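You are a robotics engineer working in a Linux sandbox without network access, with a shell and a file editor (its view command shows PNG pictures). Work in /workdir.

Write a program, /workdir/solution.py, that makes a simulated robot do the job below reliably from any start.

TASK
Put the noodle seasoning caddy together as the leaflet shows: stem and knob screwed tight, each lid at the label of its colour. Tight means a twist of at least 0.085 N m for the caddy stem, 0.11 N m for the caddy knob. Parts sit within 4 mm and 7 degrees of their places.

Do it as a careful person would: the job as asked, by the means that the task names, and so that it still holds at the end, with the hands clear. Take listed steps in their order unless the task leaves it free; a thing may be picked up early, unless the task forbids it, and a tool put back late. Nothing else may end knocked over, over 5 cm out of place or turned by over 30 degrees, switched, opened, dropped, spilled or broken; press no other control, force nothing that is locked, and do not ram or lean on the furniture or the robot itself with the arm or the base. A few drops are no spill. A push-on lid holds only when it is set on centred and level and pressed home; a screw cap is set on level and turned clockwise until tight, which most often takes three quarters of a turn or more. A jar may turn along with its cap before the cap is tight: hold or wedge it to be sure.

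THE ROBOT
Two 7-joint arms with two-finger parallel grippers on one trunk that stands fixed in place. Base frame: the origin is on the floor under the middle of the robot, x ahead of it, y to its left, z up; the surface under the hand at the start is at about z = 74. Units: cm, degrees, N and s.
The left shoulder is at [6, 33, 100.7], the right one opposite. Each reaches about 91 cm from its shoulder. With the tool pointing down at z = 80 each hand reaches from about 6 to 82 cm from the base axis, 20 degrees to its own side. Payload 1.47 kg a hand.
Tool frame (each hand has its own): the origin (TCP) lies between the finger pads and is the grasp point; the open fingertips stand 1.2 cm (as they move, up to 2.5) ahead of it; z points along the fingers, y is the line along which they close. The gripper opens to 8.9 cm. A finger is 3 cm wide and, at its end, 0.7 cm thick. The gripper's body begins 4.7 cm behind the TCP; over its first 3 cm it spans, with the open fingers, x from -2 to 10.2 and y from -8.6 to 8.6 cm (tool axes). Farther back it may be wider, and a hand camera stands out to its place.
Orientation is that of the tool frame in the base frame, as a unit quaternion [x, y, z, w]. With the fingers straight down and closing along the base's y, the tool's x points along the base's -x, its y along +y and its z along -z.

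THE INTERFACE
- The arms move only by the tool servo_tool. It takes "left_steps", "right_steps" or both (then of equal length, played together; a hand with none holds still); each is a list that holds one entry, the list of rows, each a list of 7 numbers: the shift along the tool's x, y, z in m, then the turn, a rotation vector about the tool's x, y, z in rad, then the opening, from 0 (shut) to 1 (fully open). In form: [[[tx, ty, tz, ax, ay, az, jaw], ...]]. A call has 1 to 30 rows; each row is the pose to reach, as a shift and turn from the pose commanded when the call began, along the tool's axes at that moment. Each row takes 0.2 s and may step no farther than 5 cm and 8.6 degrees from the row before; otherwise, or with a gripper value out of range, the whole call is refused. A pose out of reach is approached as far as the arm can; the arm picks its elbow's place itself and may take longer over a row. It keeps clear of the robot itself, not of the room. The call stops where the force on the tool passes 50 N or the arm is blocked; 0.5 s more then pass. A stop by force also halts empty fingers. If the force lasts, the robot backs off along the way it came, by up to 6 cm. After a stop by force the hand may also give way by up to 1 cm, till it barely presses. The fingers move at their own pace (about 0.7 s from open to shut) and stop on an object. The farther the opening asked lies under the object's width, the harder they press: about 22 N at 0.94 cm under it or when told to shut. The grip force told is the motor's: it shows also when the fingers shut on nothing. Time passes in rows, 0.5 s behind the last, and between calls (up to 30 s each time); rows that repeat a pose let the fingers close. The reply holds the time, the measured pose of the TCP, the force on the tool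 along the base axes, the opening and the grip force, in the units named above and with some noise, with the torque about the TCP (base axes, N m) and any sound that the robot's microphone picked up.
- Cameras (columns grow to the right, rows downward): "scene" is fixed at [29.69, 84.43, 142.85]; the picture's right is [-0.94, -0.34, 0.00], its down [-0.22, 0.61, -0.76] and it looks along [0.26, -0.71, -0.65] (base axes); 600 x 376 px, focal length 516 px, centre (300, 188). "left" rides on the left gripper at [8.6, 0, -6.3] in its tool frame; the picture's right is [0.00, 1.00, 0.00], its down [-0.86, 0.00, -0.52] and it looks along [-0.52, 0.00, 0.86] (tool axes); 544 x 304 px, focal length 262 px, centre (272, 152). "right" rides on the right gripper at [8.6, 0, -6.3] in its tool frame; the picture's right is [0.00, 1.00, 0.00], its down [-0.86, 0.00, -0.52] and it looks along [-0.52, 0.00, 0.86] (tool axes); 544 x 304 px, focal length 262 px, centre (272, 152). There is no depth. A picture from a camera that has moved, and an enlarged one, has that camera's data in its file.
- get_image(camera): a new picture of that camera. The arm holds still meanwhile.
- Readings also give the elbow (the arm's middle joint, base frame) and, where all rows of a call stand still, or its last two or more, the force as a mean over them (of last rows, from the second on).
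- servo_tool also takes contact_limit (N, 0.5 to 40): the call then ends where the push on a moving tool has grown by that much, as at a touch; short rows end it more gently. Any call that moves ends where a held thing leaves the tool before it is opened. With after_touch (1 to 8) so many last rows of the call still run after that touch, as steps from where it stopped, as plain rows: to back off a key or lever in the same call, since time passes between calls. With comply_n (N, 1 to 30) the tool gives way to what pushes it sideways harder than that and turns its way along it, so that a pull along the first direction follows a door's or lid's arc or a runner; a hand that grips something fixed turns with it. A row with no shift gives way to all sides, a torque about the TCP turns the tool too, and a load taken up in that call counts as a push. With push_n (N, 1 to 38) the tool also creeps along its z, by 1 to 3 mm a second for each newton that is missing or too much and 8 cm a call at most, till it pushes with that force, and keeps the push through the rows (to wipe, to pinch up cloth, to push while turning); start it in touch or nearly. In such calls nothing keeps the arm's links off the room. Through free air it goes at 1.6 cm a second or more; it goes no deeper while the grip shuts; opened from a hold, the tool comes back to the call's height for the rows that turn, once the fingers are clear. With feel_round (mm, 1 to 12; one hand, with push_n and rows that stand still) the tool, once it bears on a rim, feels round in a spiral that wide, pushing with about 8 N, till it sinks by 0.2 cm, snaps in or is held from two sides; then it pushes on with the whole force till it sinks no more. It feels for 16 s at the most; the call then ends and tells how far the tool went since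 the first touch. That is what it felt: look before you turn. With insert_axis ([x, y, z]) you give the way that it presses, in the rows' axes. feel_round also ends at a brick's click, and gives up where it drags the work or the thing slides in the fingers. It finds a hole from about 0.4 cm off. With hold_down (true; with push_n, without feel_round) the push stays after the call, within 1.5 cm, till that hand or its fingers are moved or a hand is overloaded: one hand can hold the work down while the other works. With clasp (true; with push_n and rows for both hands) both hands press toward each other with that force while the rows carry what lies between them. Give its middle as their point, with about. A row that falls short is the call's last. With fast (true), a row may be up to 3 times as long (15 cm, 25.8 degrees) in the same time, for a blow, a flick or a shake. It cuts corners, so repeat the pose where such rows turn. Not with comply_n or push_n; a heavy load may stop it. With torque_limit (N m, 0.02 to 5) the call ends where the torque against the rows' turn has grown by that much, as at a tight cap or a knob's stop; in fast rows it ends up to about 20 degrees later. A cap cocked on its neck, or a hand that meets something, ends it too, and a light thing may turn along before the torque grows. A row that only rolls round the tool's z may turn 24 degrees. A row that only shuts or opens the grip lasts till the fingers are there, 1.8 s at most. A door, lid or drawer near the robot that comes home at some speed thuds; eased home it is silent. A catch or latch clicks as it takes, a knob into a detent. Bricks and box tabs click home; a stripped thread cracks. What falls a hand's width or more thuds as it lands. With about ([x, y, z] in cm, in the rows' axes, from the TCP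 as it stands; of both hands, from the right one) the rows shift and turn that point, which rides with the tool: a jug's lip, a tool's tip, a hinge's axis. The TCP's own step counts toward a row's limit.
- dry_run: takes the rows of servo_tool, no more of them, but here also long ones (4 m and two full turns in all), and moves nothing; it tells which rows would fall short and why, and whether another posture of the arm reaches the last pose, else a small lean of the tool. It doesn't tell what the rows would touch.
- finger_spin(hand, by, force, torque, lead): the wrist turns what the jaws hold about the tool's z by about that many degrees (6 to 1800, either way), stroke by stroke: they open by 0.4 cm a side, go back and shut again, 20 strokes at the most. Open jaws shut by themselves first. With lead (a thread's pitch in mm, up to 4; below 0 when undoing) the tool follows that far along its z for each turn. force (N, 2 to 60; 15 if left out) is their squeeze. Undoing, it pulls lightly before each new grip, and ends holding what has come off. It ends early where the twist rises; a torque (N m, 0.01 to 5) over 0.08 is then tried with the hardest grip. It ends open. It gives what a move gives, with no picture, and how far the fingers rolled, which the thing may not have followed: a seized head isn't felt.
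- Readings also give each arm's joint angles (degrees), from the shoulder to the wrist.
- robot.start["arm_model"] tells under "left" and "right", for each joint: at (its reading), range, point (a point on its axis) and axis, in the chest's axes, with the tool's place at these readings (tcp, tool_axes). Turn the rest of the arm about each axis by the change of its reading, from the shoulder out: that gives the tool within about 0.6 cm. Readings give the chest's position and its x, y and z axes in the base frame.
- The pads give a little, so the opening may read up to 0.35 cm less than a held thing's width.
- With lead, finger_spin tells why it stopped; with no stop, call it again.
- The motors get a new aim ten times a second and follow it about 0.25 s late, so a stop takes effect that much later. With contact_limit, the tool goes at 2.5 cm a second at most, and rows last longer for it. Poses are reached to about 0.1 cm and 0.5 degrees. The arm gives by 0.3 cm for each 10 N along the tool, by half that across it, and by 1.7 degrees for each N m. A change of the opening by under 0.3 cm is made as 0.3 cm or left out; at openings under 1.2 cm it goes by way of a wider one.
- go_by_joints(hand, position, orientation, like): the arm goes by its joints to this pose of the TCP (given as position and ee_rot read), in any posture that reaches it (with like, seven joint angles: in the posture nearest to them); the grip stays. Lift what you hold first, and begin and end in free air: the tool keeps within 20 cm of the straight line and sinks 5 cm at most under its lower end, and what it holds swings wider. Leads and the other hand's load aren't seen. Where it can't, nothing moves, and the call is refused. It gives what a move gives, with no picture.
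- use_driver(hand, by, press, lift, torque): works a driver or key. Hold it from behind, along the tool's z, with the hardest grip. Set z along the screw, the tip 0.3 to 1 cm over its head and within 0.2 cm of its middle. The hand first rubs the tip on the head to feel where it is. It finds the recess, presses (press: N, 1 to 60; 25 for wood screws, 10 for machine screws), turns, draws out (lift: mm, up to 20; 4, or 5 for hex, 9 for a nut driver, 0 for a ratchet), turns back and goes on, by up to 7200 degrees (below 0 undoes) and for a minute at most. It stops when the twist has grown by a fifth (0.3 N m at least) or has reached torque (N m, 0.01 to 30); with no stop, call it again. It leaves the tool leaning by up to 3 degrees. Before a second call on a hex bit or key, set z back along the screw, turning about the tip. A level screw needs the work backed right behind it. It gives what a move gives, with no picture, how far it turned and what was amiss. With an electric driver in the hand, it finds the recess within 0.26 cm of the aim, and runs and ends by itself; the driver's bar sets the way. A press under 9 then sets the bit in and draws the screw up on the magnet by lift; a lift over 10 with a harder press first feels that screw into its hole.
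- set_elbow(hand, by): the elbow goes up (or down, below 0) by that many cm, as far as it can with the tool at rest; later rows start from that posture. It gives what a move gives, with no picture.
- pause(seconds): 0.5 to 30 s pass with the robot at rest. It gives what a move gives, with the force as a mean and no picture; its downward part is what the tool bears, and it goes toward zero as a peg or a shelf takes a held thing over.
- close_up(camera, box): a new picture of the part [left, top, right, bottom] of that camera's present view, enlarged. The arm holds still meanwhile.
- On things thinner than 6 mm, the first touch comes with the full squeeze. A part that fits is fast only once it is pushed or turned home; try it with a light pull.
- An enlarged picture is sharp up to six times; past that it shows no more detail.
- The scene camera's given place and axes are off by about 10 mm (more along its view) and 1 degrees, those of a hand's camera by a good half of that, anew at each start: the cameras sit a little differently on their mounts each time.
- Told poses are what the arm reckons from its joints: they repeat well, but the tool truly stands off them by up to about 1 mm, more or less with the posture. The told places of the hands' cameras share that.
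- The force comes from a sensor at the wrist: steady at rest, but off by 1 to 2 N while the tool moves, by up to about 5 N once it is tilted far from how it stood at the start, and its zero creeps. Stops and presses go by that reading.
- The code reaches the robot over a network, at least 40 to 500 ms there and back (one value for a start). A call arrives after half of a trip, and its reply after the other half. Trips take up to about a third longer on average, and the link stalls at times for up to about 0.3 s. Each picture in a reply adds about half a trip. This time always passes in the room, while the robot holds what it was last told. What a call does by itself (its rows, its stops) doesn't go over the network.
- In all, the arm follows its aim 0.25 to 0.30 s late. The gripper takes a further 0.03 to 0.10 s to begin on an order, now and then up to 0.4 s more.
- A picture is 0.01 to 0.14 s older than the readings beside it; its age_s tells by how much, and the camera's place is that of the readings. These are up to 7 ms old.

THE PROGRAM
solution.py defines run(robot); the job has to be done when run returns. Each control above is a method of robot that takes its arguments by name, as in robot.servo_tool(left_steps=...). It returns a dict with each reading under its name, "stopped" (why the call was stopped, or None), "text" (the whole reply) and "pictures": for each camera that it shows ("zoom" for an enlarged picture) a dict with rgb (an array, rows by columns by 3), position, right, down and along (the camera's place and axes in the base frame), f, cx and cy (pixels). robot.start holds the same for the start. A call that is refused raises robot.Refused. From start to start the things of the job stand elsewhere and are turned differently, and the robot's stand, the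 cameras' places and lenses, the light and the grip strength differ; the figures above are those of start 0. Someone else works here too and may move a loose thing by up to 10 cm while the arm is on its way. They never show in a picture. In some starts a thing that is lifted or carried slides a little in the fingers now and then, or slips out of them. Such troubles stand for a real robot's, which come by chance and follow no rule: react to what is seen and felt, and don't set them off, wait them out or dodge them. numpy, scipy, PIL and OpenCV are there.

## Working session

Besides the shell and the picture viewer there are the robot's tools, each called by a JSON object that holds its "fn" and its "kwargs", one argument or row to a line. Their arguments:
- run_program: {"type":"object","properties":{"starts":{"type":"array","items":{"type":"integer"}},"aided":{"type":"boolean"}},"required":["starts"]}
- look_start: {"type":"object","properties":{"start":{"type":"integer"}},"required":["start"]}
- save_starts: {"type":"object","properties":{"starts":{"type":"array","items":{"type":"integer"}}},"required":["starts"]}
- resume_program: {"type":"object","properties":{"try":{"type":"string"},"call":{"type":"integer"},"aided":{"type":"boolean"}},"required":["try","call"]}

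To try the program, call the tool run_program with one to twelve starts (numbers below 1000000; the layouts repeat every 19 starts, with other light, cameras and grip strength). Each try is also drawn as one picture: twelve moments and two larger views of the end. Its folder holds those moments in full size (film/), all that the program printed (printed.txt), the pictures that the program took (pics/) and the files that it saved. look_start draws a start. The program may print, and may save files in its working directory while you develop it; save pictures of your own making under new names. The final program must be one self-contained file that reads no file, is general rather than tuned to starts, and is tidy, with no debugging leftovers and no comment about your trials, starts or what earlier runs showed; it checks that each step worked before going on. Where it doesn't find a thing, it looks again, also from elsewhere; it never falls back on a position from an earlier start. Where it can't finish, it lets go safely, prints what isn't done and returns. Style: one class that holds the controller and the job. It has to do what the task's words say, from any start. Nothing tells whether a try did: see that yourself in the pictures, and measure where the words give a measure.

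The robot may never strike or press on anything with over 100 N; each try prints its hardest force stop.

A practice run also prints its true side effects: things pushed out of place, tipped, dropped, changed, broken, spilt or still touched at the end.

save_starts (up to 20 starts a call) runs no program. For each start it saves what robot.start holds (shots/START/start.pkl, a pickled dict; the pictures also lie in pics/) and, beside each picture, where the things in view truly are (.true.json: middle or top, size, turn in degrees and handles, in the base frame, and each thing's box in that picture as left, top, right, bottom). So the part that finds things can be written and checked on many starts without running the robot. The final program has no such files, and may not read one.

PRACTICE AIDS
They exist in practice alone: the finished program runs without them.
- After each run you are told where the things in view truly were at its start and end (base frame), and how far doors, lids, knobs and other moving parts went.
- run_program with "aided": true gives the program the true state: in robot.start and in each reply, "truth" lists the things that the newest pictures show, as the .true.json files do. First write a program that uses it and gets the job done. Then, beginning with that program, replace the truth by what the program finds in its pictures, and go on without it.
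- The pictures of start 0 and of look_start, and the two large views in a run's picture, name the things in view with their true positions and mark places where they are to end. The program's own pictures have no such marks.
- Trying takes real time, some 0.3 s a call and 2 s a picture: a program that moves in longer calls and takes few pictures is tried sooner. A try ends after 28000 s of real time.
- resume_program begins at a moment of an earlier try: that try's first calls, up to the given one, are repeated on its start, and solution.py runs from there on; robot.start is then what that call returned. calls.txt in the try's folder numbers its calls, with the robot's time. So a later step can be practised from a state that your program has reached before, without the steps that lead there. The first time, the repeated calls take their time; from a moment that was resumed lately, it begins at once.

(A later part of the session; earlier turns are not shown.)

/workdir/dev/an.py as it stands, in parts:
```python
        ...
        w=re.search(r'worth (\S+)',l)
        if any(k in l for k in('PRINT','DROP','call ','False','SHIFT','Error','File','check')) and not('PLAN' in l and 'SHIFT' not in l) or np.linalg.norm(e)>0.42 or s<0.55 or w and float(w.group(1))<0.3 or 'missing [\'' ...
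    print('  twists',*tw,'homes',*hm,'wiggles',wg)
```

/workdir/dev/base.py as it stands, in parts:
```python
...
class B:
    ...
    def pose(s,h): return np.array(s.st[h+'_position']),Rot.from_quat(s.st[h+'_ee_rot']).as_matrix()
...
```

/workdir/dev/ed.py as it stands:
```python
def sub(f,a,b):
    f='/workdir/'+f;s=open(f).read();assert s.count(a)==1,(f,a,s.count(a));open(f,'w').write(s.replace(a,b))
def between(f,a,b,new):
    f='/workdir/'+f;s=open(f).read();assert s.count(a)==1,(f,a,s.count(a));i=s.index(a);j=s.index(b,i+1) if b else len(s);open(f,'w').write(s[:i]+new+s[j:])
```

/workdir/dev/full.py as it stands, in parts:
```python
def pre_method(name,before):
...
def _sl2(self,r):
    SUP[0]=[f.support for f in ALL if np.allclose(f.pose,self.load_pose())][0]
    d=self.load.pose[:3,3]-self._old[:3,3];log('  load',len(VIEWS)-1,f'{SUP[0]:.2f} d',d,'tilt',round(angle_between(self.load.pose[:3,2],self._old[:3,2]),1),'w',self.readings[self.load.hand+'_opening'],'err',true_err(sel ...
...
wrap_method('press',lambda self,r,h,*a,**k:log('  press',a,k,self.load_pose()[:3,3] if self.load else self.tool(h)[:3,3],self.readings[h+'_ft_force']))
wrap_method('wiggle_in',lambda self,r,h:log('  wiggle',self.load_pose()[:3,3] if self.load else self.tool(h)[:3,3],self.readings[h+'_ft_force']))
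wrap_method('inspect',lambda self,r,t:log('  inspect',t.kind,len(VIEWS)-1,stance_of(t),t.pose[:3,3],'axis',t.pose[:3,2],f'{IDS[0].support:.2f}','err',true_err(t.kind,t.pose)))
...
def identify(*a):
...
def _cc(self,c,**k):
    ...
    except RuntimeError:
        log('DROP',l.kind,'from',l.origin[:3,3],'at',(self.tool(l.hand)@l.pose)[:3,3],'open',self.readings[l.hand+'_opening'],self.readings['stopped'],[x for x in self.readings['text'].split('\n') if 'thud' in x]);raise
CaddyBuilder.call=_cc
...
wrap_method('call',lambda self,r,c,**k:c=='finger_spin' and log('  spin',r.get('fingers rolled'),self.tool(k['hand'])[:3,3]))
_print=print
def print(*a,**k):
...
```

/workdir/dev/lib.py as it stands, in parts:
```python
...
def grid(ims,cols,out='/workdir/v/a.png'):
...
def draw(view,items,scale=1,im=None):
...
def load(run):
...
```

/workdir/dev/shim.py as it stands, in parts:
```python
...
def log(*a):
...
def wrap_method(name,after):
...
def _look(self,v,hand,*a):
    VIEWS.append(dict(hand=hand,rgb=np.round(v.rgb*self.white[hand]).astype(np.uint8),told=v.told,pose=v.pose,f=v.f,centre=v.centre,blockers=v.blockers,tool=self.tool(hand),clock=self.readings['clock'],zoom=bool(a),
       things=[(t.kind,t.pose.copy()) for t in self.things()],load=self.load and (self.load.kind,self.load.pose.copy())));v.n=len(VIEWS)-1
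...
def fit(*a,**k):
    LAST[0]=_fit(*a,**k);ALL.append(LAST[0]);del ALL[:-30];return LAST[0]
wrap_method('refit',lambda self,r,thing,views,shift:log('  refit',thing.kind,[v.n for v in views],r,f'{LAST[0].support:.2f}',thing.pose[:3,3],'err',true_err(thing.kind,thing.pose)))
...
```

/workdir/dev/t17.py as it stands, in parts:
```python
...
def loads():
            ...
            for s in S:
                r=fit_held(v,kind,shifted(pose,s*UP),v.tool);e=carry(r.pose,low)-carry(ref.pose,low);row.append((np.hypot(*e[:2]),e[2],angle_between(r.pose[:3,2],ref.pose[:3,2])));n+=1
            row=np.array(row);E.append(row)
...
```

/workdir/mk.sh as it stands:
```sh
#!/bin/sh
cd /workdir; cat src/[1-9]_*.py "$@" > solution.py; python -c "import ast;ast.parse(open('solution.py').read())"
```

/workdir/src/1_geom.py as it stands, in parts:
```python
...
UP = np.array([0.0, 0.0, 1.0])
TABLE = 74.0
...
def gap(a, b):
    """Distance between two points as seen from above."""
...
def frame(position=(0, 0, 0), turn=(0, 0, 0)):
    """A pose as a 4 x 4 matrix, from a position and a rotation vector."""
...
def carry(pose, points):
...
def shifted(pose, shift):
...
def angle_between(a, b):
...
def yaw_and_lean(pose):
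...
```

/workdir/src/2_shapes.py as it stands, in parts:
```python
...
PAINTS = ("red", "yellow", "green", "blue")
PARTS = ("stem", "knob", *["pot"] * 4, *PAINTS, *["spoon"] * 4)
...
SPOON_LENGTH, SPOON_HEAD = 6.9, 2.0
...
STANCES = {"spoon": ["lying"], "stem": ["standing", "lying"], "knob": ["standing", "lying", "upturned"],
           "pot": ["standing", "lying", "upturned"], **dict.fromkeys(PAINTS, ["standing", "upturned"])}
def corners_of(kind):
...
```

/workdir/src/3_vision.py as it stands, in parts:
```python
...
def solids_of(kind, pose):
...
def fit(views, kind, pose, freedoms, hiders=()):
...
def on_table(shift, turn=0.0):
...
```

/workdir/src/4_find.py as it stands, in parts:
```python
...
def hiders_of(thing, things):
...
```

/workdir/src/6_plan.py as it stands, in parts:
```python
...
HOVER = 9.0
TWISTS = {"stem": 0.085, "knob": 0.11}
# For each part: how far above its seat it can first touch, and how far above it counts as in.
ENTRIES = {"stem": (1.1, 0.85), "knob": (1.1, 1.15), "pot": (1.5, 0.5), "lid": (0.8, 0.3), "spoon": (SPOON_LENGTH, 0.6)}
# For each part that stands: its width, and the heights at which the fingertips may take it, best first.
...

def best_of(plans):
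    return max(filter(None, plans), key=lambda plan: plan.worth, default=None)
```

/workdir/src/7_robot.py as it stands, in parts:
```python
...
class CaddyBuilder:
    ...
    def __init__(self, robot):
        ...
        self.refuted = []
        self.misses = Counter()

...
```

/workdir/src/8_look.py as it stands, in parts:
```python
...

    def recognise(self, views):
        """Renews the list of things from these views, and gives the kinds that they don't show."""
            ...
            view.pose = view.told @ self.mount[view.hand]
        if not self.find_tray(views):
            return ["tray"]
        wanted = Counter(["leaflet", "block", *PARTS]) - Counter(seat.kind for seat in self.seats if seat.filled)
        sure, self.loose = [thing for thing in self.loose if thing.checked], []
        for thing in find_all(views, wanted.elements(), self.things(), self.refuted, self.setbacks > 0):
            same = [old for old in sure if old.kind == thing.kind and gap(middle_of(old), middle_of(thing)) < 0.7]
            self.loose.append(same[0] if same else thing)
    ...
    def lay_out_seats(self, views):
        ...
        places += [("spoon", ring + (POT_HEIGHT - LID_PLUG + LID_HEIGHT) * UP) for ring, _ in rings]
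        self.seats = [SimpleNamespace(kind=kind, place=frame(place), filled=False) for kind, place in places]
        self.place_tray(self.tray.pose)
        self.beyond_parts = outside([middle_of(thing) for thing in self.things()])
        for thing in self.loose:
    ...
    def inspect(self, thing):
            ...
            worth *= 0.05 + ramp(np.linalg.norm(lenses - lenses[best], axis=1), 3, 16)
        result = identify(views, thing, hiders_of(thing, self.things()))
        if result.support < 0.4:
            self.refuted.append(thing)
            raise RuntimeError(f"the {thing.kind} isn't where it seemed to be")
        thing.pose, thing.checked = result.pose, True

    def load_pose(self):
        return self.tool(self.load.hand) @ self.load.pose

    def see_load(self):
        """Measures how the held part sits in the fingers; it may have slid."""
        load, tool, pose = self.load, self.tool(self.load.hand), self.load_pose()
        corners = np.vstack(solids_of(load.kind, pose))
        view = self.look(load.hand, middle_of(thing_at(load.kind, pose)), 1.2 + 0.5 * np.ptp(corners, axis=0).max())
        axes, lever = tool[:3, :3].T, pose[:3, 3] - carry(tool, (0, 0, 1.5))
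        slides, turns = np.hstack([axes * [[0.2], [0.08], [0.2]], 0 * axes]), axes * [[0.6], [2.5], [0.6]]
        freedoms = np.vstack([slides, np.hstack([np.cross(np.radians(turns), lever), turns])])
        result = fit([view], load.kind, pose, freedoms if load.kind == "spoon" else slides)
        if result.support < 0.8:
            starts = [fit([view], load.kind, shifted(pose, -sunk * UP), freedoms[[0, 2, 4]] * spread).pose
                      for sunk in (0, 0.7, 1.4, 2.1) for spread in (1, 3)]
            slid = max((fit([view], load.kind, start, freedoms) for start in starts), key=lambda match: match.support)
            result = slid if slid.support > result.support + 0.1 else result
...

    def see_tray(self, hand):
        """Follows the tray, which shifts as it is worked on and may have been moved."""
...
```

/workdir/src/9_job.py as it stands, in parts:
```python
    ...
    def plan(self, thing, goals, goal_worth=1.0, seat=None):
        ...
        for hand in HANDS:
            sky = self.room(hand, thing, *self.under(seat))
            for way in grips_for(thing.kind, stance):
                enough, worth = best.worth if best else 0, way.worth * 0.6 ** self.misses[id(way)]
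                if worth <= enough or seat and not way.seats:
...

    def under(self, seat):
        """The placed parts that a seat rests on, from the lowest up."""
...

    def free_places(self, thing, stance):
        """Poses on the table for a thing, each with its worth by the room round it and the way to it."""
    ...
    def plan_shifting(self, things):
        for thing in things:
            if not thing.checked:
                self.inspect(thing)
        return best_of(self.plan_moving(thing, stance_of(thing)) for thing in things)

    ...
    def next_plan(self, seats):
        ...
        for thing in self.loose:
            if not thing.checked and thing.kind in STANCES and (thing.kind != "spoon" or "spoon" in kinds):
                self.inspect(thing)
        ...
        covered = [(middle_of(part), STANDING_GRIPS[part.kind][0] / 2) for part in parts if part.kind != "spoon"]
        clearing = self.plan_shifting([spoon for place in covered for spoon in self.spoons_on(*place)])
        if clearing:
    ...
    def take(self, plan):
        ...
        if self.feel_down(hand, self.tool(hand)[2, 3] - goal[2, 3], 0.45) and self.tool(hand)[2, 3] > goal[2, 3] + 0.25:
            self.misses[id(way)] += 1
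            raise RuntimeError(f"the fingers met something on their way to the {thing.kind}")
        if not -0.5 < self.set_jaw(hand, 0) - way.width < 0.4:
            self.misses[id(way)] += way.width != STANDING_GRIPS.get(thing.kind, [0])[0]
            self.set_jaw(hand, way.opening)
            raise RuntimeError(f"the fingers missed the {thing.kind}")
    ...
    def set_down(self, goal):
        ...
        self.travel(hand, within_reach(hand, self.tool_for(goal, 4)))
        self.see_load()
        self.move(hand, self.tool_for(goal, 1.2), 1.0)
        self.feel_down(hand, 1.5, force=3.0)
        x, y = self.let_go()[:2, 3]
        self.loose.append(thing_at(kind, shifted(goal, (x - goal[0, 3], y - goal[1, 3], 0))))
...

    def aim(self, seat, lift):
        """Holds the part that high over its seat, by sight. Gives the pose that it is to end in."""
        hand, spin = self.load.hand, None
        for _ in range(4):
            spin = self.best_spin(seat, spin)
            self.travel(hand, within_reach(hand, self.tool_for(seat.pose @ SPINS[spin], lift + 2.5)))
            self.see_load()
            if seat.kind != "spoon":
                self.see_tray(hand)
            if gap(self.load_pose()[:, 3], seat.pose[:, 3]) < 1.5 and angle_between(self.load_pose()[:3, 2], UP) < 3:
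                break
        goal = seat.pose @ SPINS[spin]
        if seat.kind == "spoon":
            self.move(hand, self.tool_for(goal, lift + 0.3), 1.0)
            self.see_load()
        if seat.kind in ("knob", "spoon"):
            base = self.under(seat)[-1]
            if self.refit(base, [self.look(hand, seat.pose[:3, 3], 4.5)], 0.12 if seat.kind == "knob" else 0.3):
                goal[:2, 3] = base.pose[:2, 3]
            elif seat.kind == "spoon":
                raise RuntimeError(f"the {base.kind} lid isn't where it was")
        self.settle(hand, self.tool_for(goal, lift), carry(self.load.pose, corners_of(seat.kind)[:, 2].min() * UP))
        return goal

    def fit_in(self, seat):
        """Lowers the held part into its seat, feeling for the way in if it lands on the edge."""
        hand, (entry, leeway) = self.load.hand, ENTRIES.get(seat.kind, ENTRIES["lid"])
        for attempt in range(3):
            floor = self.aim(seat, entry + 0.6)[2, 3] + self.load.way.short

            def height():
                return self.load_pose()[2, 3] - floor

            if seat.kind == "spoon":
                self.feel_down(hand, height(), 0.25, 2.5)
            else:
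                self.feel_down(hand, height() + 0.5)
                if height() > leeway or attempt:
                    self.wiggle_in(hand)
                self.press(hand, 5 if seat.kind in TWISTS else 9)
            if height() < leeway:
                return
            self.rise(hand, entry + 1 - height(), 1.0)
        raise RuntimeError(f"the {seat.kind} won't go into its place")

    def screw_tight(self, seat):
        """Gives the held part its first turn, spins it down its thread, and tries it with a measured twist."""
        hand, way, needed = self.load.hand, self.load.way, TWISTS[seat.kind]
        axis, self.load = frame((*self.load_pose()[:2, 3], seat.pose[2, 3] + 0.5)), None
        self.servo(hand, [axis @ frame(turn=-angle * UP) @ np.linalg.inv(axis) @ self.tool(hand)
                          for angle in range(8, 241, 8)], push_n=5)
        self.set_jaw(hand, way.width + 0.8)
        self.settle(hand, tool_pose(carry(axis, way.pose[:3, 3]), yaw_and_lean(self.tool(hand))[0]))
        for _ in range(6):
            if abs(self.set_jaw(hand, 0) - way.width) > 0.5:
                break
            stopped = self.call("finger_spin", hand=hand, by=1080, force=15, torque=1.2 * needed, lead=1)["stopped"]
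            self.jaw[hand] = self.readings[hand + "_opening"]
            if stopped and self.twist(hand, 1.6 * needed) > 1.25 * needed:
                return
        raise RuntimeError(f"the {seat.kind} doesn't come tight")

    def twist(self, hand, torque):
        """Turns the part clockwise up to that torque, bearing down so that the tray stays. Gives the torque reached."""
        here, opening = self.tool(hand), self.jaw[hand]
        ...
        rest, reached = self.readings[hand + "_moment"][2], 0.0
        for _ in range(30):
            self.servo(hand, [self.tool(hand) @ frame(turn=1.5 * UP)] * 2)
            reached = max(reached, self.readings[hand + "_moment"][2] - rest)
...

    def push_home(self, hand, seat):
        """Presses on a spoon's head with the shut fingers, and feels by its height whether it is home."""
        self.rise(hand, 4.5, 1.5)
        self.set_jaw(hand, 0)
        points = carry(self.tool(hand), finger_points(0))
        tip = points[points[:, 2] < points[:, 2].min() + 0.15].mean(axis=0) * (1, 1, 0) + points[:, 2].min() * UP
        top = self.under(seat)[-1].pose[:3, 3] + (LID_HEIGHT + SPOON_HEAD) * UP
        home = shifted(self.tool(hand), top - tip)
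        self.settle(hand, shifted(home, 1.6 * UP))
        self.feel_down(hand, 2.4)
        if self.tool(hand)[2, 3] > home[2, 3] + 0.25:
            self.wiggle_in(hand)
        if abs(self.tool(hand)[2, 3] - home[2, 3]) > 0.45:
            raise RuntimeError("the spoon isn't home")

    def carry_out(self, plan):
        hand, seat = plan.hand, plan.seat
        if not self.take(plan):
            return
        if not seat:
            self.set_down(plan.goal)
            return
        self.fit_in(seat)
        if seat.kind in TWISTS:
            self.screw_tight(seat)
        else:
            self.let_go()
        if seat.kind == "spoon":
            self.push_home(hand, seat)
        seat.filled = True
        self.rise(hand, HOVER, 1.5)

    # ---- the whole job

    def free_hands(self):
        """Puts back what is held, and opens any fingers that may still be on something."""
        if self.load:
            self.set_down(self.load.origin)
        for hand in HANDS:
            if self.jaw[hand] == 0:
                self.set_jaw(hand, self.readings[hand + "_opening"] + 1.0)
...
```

```bash
cd /workdir && python3 - <<'E'
import sys;sys.path.insert(0,'dev')
from ed import *
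between('src/4_find.py','def fit_held(','def label_colours','''def fit_held(views, kind, pose, tool):
    """Finds how a part sits in the fingers. It may have slid down or swivelled, if that suits the views better."""
    axes, lever = tool[:3, :3].T, pose[:3, 3] - carry(tool, (0, 0, 1.5))
    slides, turns = np.hstack([axes * [[0.2], [0.08], [0.2]], 0 * axes]), axes * [[0.6], [2.5], [0.6]]
    swivels = np.vstack([slides, np.hstack([np.cross(np.radians(turns), lever), turns])])
    usual = swivels if kind == "spoon" else slides
    result = fit(views, kind, pose, usual)
    for rough, lead in ((usual, 0.02), (3 * swivels[[0, 2, 4]], 0.15)):
        starts = [fit(views, kind, shifted(pose, -depth * UP), rough).pose for depth in (0, 0.5, 1.0, 1.5, 2.0)]
        other = max((fit(views, kind, start, usual) for start in starts), key=lambda match: match.proof)
        if other.proof > result.proof + lead:
            result = other
    return result


''')
E
sed -i 's/r=fit_held(v,kind/r=fit_held([v],kind/' dev/t17.py dev/t15.py; python3 dev/t17.py stem,knob,pot,lid,spoon; sed -i 's/idx\[:9\]/idx/' dev/t14.py; python3 dev/t14.py 015_start7 | grep ' 121 '
```

```text
  stem start2 24 0.80 0.00 0.00 0 | 0.01 -0.03 0 | 0.20 0.52 0 | 0.09 0.24 0 | 0.20 0.52 0
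  stem start3 24 0.75 0.00 0.00 0 | 0.01 0.00 0 | 0.01 -0.02 0 | 0.01 -0.02 0 | 0.87 2.16 0
  stem start4 24 0.72 0.00 0.00 0 | 0.00 -0.01 0 | 0.01 -0.03 0 | 0.01 -0.03 0 | 0.33 0.89 0
stem 6 max lateral [0.   0.01 0.2  0.09 0.87] max dz [0.   0.03 0.52 0.24 2.16] 0.57s
knob 6 max lateral [0. 0. 0. 0. 0.] max dz [0. 0. 0. 0. 0.] 0.40s
pot 12 max lateral [0.02 0.05 0.03 0.03 0.03] max dz [0.01 0.   0.01 0.   0.  ] 0.59s
lid 12 max lateral [0.   0.   0.03 0.03 0.01] max dz [0.   0.   0.02 0.02 0.  ] 0.64s
  spoon start0 94 0.84 0.00 0.00 0 | 0.00 -0.00 0 | 0.00 -0.00 0 | 0.00 -0.00 0 | 0.47 0.37 15
  spoon start2 93 0.71 0.00 0.00 0 | 0.39 -0.03 2 | 0.41 -0.03 2 | 0.38 -0.03 2 | 0.41 -0.04 2
spoon 13 max lateral [0.07 0.39 0.41 0.38 0.47] max dz [0.02 0.03 0.03 0.03 0.37] 0.73s
015_start7 spoon 121 0.46 0.53 [74.38  7.07 75.25] 0.02 [11.37  2.95 -0.  ] 1.2s
```

```bash
cd /workdir && cat > dev/t20.py <<'E'
import sys;sys.path.insert(0,'dev')
from t17 import *
ims=[]
for run,i,v in [x for x in loads() if x[2].load[0]=='spoon' and x[0]!='start3'][:16]:
    v.rgb=v.rgb.astype(np.float32);kind,lp=v.load;pose=v.tool@lp
    r=fit_held([v],kind,pose,v.tool);im=draw(v,[(kind,r.pose)],1.5)[:,330:490];cv2.putText(im,f'{run[5:]}:{i} {r.support:.2f}',(2,450),0,.5,(0,255,255),1);ims.append(im)
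grid(ims,8)
E
python3 dev/t20.py
```

```text
(no output)
```

View /workdir/v/a.png

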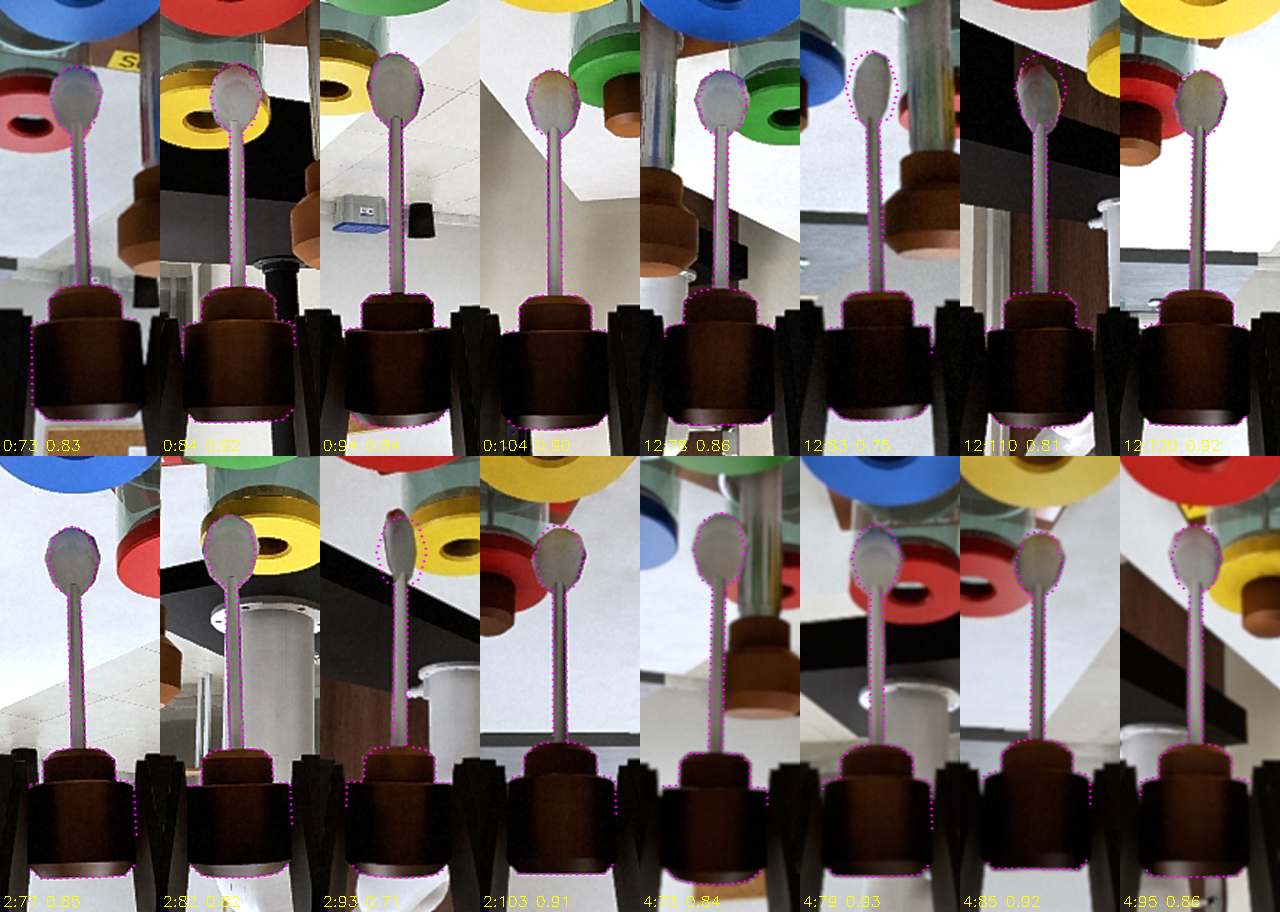

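```bash
cd /workdir && python3 - <<'E'
import sys;sys.path.insert(0,'dev')
from ed import *
f='src/8_look.py'
sub(f,'''        if not self.find_tray(views):
            return ["tray"]
''','''        if not self.find_tray(views):
            return ["tray"]
        self.review_seats(views)
''')
sub(f,'''    def recognise(self, views):''','''    def review_seats(self, views):
        """Sees which pots have their lids and which lids their spoons: one may have dropped in or come out."""
        for seat in reversed(self.seats):
            covered = any(other.filled and other.base is seat for other in self.seats)
            if seat.kind in PUSHED and seat.base.filled and not covered:
                hiders = hiders_of(seat, [other for other in self.seats if other.filled])
                seat.filled = fit(views, seat.kind, seat.pose, on_table(0.15), hiders).support > 0.45
                seat.done &= seat.filled

    def recognise(self, views):''')
sub(f,"gap(middle_of(old), middle_of(thing)) < 0.7]","gap(heart_of(old), heart_of(thing)) < 0.7]")
between(f,'''        self.seats = [SimpleNamespace(kind=kind, place''','''        self.place_tray(self.tray.pose)
        self.beyond''','''        for kind, place in places:
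            below = [seat for seat in self.seats if gap(seat.place[:, 3], place) < 1]
            self.seats.append(SimpleNamespace(kind=kind, place=frame(place), base=below[-1] if below else None,
                                              filled=False, done=False, turned=0))
''')
between(f,'''        result = identify(views''','''    def load_pose''','''        result = identify(views, thing, hiders_of(thing, self.things()))
        if result.support < (0.45 if thing.kind == "pot" else 0.58):
            self.refuted.append(thing)
            raise RuntimeError(f"the {thing.kind} isn't where it seemed to be")
        thing.pose, thing.checked = result.pose, True

''')
between(f,'''    def see_load''','''    def see_tray''','''    def see_load(self):
        """Measures how the held part sits in the fingers, and tells whether it showed there."""
        load, tool, pose = self.load, self.tool(self.load.hand), self.load_pose()
        corners = np.vstack(solids_of(load.kind, pose))
        views = [self.look(load.hand, middle_of(thing_at(load.kind, pose)), 1.2 + 0.5 * np.ptp(corners, axis=0).max())]
        if load.kind == "stem":
            views.append(self.look(load.hand, pose[:3, 3], 2.6))
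        result = fit_held(views, load.kind, pose, tool)
        if result.support > 0.3:
            load.pose = np.linalg.inv(tool) @ result.pose
        return result.support > 0.3

''')
sub('src/7_robot.py',"self.misses = Counter()","self.tried = Counter()")
f='src/6_plan.py'
sub(f,'''TWISTS = {"stem": 0.085, "knob": 0.11}
''','''TWISTS = {"stem": 0.085, "knob": 0.11}
PUSHED = (*PAINTS, "spoon")
''')
sub(f,'''def best_of(plans):''','''def under(seat):
    """The seats that a seat rests on."""
    return [seat.base, *under(seat.base)] if seat and seat.base else []


def best_of(plans):''')
f='src/9_job.py'
s=open(f).read().replace('self.under(','under(');open(f,'w').write(s)
between(f,'    def under(self, seat):','    def free_places','')
sub(f,"way.worth * 0.6 ** self.misses[id(way)]","way.worth * 0.5 ** (self.tried[id(way)] // 2)")
between(f,'''        for thing in things:
            if not thing.checked:''','        return best_of(self.plan_moving','')
between(f,'''            if not thing.checked and thing.kind in STANCES and''','''                self.inspect(thing)''','''            if not thing.checked and thing.kind in STANCES:
''')
sub(f,'''        clearing = self.plan_shifting(''','''        covered += [(seat.pose[:3, 3], 3.3) for seat in self.seats if seat.kind == "pot" and not seat.filled]
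        clearing = self.plan_shifting(''')
sub(f,'''            self.misses[id(way)] += 1
''','')
sub(f,'''            self.misses[id(way)] += way.width != STANDING_GRIPS.get(thing.kind, [0])[0]
''','')
sub(f,'''        self.see_load()
        self.move(hand, self.tool_for(goal, 1.2), 1.0)
        self.feel_down(hand, 1.5, force=3.0)
''','''        if self.load.way.width > 1:
            self.see_load()
        self.move(hand, self.tool_for(goal, 3), 1.0)
        self.feel_down(hand, 3.3, 0.3, 3.0)
''')
between(f,'''    def aim(self''','''    def fit_in''','''    def aim(self, seat, lift):
        """Holds the part that high over its seat, by sight."""
        hand, spin = self.load.hand, None
        for _ in range(4):
            spin = self.best_spin(seat, spin)
            self.travel(hand, within_reach(hand, self.tool_for(seat.pose @ SPINS[spin], lift + 2.5)))
            if not self.see_load():
                raise RuntimeError(f"the {seat.kind} doesn't show in the fingers")
            if seat.kind != "spoon":
                self.see_tray(hand)
            if gap(self.load_pose()[:, 3], seat.pose[:, 3]) < 1.5 and angle_between(self.load_pose()[:3, 2], UP) < 3:
                break
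        if seat.kind == "spoon":
            self.move(hand, self.tool_for(seat.pose @ SPINS[spin], lift + 0.3), 1.0)
            self.see_load()
        if seat.kind in ("knob", "spoon"):
            if self.refit(seat.base, [self.look(hand, seat.pose[:3, 3], 4.5)], 0.12 if seat.kind == "knob" else 0.3):
                seat.pose[:2, 3] = seat.base.pose[:2, 3]
            elif seat.kind == "spoon":
                raise RuntimeError(f"the {seat.base.kind} lid isn't where it was")
        lower_end = carry(self.load.pose, corners_of(seat.kind)[:, 2].min() * UP)
        self.settle(hand, self.tool_for(seat.pose @ SPINS[spin], lift), lower_end)

''')
between(f,'''    def fit_in''','''    def twist''','''    def fit_in(self, seat):
        """Lowers the held part into its seat, feeling for the way in if it lands on the edge."""
        hand, (entry, leeway) = self.load.hand, ENTRIES.get(seat.kind, ENTRIES["lid"])

        def height():
            return self.load_pose()[2, 3] - seat.pose[2, 3] - self.load.way.short

        for attempt in range(3):
            self.aim(seat, entry + 0.6)
            if seat.kind == "spoon":
                self.feel_down(hand, height(), 0.25, 2.5)
            else:
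                self.feel_down(hand, height() + 0.5)
                if height() > leeway or attempt:
                    self.wiggle_in(hand)
                self.press(hand, 5 if seat.kind in TWISTS else 9)
            if height() < leeway:
                return
            self.rise(hand, entry + 1 - height(), 1.0)
        raise RuntimeError(f"the {seat.kind} won't go into its place")

    def start_thread(self, seat):
        """Gives the held part its first turn about its own axis, so that it stands when it is let go."""
        hand, width = self.load.hand, self.load.way.width
        seat.pose[:2, 3], self.load = self.load_pose()[:2, 3], None
        tool = np.linalg.inv(seat.pose) @ self.tool(hand)
        self.servo(hand, [seat.pose @ frame(turn=-angle * UP) @ tool for angle in range(8, 241, 8)], push_n=5)
        self.set_jaw(hand, width + 0.8)

    def screw_tight(self, hand, seat):
        """Spins a part down its thread and tries it with a measured twist. One that binds too early is cocked."""
        (width, (height,)), needed = STANDING_GRIPS[seat.kind], TWISTS[seat.kind]
        yaw = yaw_and_lean(self.tool(hand))[0]
        self.settle(hand, pinch(seat.pose[:3, 3] + (height + 0.5) * UP, width, 0, yaw))
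        for _ in range(6):
            if abs(self.set_jaw(hand, 0) - width) > 0.5:
                seat.filled = False
                raise RuntimeError(f"the {seat.kind} isn't in its place")
            reply = self.call("finger_spin", hand=hand, by=1080, force=15, torque=1.2 * needed, lead=1)
            self.jaw[hand] = self.readings[hand + "_opening"]
            seat.turned += abs(reply["fingers rolled"])
            if reply["stopped"] and seat.turned > 720 and self.twist(hand, 1.5 * needed) > 1.25 * needed:
                return
        raise RuntimeError(f"the {seat.kind} doesn't come tight")

''')
sub(f,'''        for _ in range(30):
            self.servo(hand, [self.tool(hand) @ frame(turn=1.5 * UP)] * 2)''','''        for _ in range(45):
            self.servo(hand, [self.tool(hand) @ frame(turn=0.8 * UP)] * 2)''')
between(f,'''    def push_home''',None,'''    def push_home(self, hand, seat):
        """Presses on a part's top with the shut fingers, and feels by its height whether it is home."""
        self.rise(hand, 4.5, 1.5)
        self.set_jaw(hand, 0)
        points = carry(self.tool(hand), finger_points(0))
        tip = points[points[:, 2] < points[:, 2].min() + 0.15].mean(axis=0) * (1, 1, 0) + points[:, 2].min() * UP
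        home = shifted(self.tool(hand), seat.pose[:3, 3] + corners_of(seat.kind)[:, 2].max() * UP - tip)
        self.settle(hand, shifted(home, 1.6 * UP))
        self.feel_down(hand, 2.4)
        if self.tool(hand)[2, 3] > home[2, 3] + 0.2:
            self.wiggle_in(hand)
        if not -0.5 < self.tool(hand)[2, 3] - home[2, 3] < 0.25:
            raise RuntimeError(f"the {seat.kind} isn't home")

    def make_fast(self, hand, seat):
        (self.screw_tight if seat.kind in TWISTS else self.push_home)(hand, seat)
        seat.done = True
        self.rise(hand, HOVER, 1.5)

    def return_to(self, seat, hand="left"):
        """Goes back to a part that is in its seat, to make it fast."""
        self.inspect_seat(seat)
        width, (height, *_) = STANDING_GRIPS[seat.kind] if seat.kind in TWISTS else (2.5, [SPOON_HEAD])
        tools = seat.pose @ SPINS @ pinch((height + 0.5) * UP, width, 0)
        goal = tools[merits(hand, tools, finger_points(width + 2), self.room(hand, seat, *under(seat))).argmax()]
        self.travel(hand, shifted(goal, 4.5 * UP), width + 2)
        if seat.kind in TWISTS and self.feel_down(hand, 4.5, 0.45):
            raise RuntimeError(f"the fingers met something on their way to the {seat.kind}")
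        self.make_fast(hand, seat)

    def carry_out(self, plan):
        hand, seat = plan.hand, plan.seat
        self.tried[id(plan.way)] += 1
        if not self.take(plan):
            return
        if seat:
            self.fit_in(seat)
            seat.filled = True
            if seat.kind in TWISTS:
                self.start_thread(seat)
            else:
                self.let_go()
            if seat.kind in ("stem", "knob", "spoon"):
                self.make_fast(hand, seat)
            else:
                seat.done = True
                self.rise(hand, HOVER, 1.5)
        else:
            self.set_down(plan.goal)
        self.tried.clear()

    # ---- the whole job

    def free_hands(self):
        """Puts back what is held, and opens any fingers that may still be on something."""
        if self.load:
            self.set_down(self.load.origin)
        for hand in HANDS:
            if self.jaw[hand] == 0:
                self.set_jaw(hand, self.readings[hand + "_opening"] + 1.0)

    def open_seats(self):
        """The unfinished seats of the leaflet's first step that has any; of like ones, the farthest."""
        for kinds in (["stem"], ["knob"], ["pot"], PAINTS, ["spoon"]):
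            seats = [seat for seat in self.seats if seat.kind in kinds and not seat.done]
            seats.sort(key=lambda seat: (not seat.filled, -gap(seat.pose[:, 3], SHOULDER["left"])))
            if seats:
                return seats[:1] if len(kinds) == 1 else seats
        return []

    def work(self):
        """Looks where everything is, goes on with the job from there, and looks it over at the end."""
        self.free_hands()
        views = self.survey()
        if not self.seats:
            for hand in HANDS:
                self.calibrate(hand)
            self.recognise(views)
            self.lay_out_seats(views)
        for _ in range(50):
            seats = self.open_seats()
            if not seats:
                return
            if seats[0].filled:
                self.return_to(seats[0])
            else:
                self.carry_out(self.next_plan(seats))
            if not self.open_seats():
                self.survey()

    def lower_and_let_go(self):
        if self.load:
            self.feel_down(self.load.hand, self.tool(self.load.hand)[2, 3] - TABLE, 0.45, 3.0)
            self.let_go()

    def attempt(self, step, *arguments):
        """Runs a step, and tells whether it went through."""
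        try:
            step(*arguments)
        except (RuntimeError, self.robot.Refused) as trouble:
            print("Setback:", trouble)
            self.setbacks += 1
            return False
        return True

    def build(self):
        while self.setbacks < 16 and not self.attempt(self.work):
            pass
        if not self.attempt(self.free_hands):
            self.attempt(self.lower_and_let_go)
        for hand in HANDS:
            self.attempt(self.park, hand)
        missing = [seat.kind for seat in self.seats if not seat.done] if self.seats else PARTS
        names = [f"{kind} lid" if kind in PAINTS else kind for kind in missing]
        print("Not done: " + ", ".join(names) if names else "The caddy is put together.")


def run(robot):
    CaddyBuilder(robot).build()
''')
sub(f,'''        self.inspect_seat(seat)
''','')
sub(f,'''        self.travel(hand, shifted(goal, 4.5 * UP), width + 2)
''','''        self.travel(hand, within_reach(hand, shifted(goal, 4.5 * UP)), width + 2)
''')
# dev
sub('dev/full.py',"SUP[0]=[f.support for f in ALL if np.allclose(f.pose,self.load_pose())][0]","SUP[0]=([f.support for f in ALL if np.allclose(f.pose,self.load_pose())]+[0])[0]")
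sub('dev/shim.py',"zoom=bool(a),","zoom=bool(a),truth=self.readings.get('truth'),")
sub('dev/shim.py',"del ALL[:-30]","del ALL[:-60]")
sub('dev/full.py',"_print=print","""wrap_method('review_seats',lambda self,r,v:self.seats and log('  seats',''.join('-fD'[s.filled+s.done] for s in self.seats)))
pre_method('return_to',lambda self,s:log('PRINT return_to',s.kind))
_t=CaddyBuilder.take;GT=[0]
def _tt(self,p):
    r=_t(self,p);GT[0]=self.readings['clock'];return r
CaddyBuilder.take=_tt
_print=print""")
sub('dev/full.py',"log('DROP',l.kind,","log('DROP',l.kind,f\"after {self.readings['clock']-GT[0]:.1f}s\",")
sub('dev/full.py',"wrap_method('wiggle_in',lambda self,r,h:log('  wiggle',","wrap_method('wiggle_in',lambda self,r,h:log('  wiggle',self.readings['stopped'],")
sub('dev/an.py',"'call ','False',","'  call ','] False','SHIFTX',")
sub('dev/an.py',"'SHIFT','Error'","'Error'")
E
./mk.sh dev/shim.py dev/full.py && python3 -c "import solution" && sed -n '/def pinch/,/^$/p' src/6_plan.py && cat dev/t11.py | head -30
```

```text
def pinch(point, width, lean, turn=0, side=0):
    """The tool with the ends of its pads at a point, its fingers swung toward +x by lean."""
    pose = frame(turn=(side, 0, 0)) @ tool_pose((0, 0, 0), turn, (lean, 0))
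    toward_lower_corner = -np.sign(pose[2, 0]) * min(abs(lean) / 22, 0.9)
    return shifted(pose, point - carry(pose, (toward_lower_corner, 0, fingertip(width))))

import sys;sys.path.insert(0,'dev')
from t7 import *
def from_truth(s,flip=False):
    T={}
    for f in glob.glob(f'shots/{s}/pics/*.true.json')+glob.glob(f'shots/{s}/*.true.json'):
        j=json.load(open(f));j=j if isinstance(j,list) else j.get('things',j)
        for t in j:T[t['name'],tuple(t['centre'])]=t
    out=[]
    for t in sorted(T.values(),key=lambda t:'tray' not in t['name']):
        k=kindof(t['name']);c=np.array(t['centre'])
        if k=='spoon':
            h=t['yaw']-90+180*(flip and t['tilt']==90)
            P=frame(c,(h+180)*UP)@frame(turn=(0,-t['tilt'],0))@frame((0,0,2.45))
            if t['tilt']<91:P[2,3]=75.24
        elif k=='leaflet':P=frame((*c[:2],74),(t['yaw']+90)*UP)@frame((-9.65,0,0))
        else:P=frame((*c[:2],74),t['yaw']*UP)
        out.append((k,P))
    if s==6:out.append(('block',frame((72.5,-20.5,74),90*UP)))
    places=[("stem", TRAY_TOP * UP), ("knob", (TRAY_TOP + STEM_SHOULDER) * UP)]+[('pot',r) for r in RINGS]+[(p,r+6.1*UP) for r,p in zip(RINGS,PAINTS)]+[('spoon',r+7.7*UP) for r in RINGS]
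    have=Counter(k for k,p in out);seats=[]
    for k,p in places:
        if have[k]>0:have[k]-=1;seats.append((k,frame(p),False))
    return dict(things=out,seats=seats)
if __name__=='__main__':
  for s in map(int,sys.argv[1:]):
    d=from_truth(s);t0=time.time();print(s,len(d['things']),*simulate(offline(d),False),round(time.time()-t0),flush=True)
```

```bash
cd /workdir && sed -i "s/'-fD'\[s.filled+s.done\]/'-fD'[int(s.filled)+int(s.done)]/" dev/full.py && ./mk.sh dev/shim.py dev/full.py && python3 -c "import solution" && (python3 -m pyflakes solution.py 2>/dev/null | head; grep -c 'self.under\|self.misses' solution.py); rm -f log.txt
```

```text
0
```

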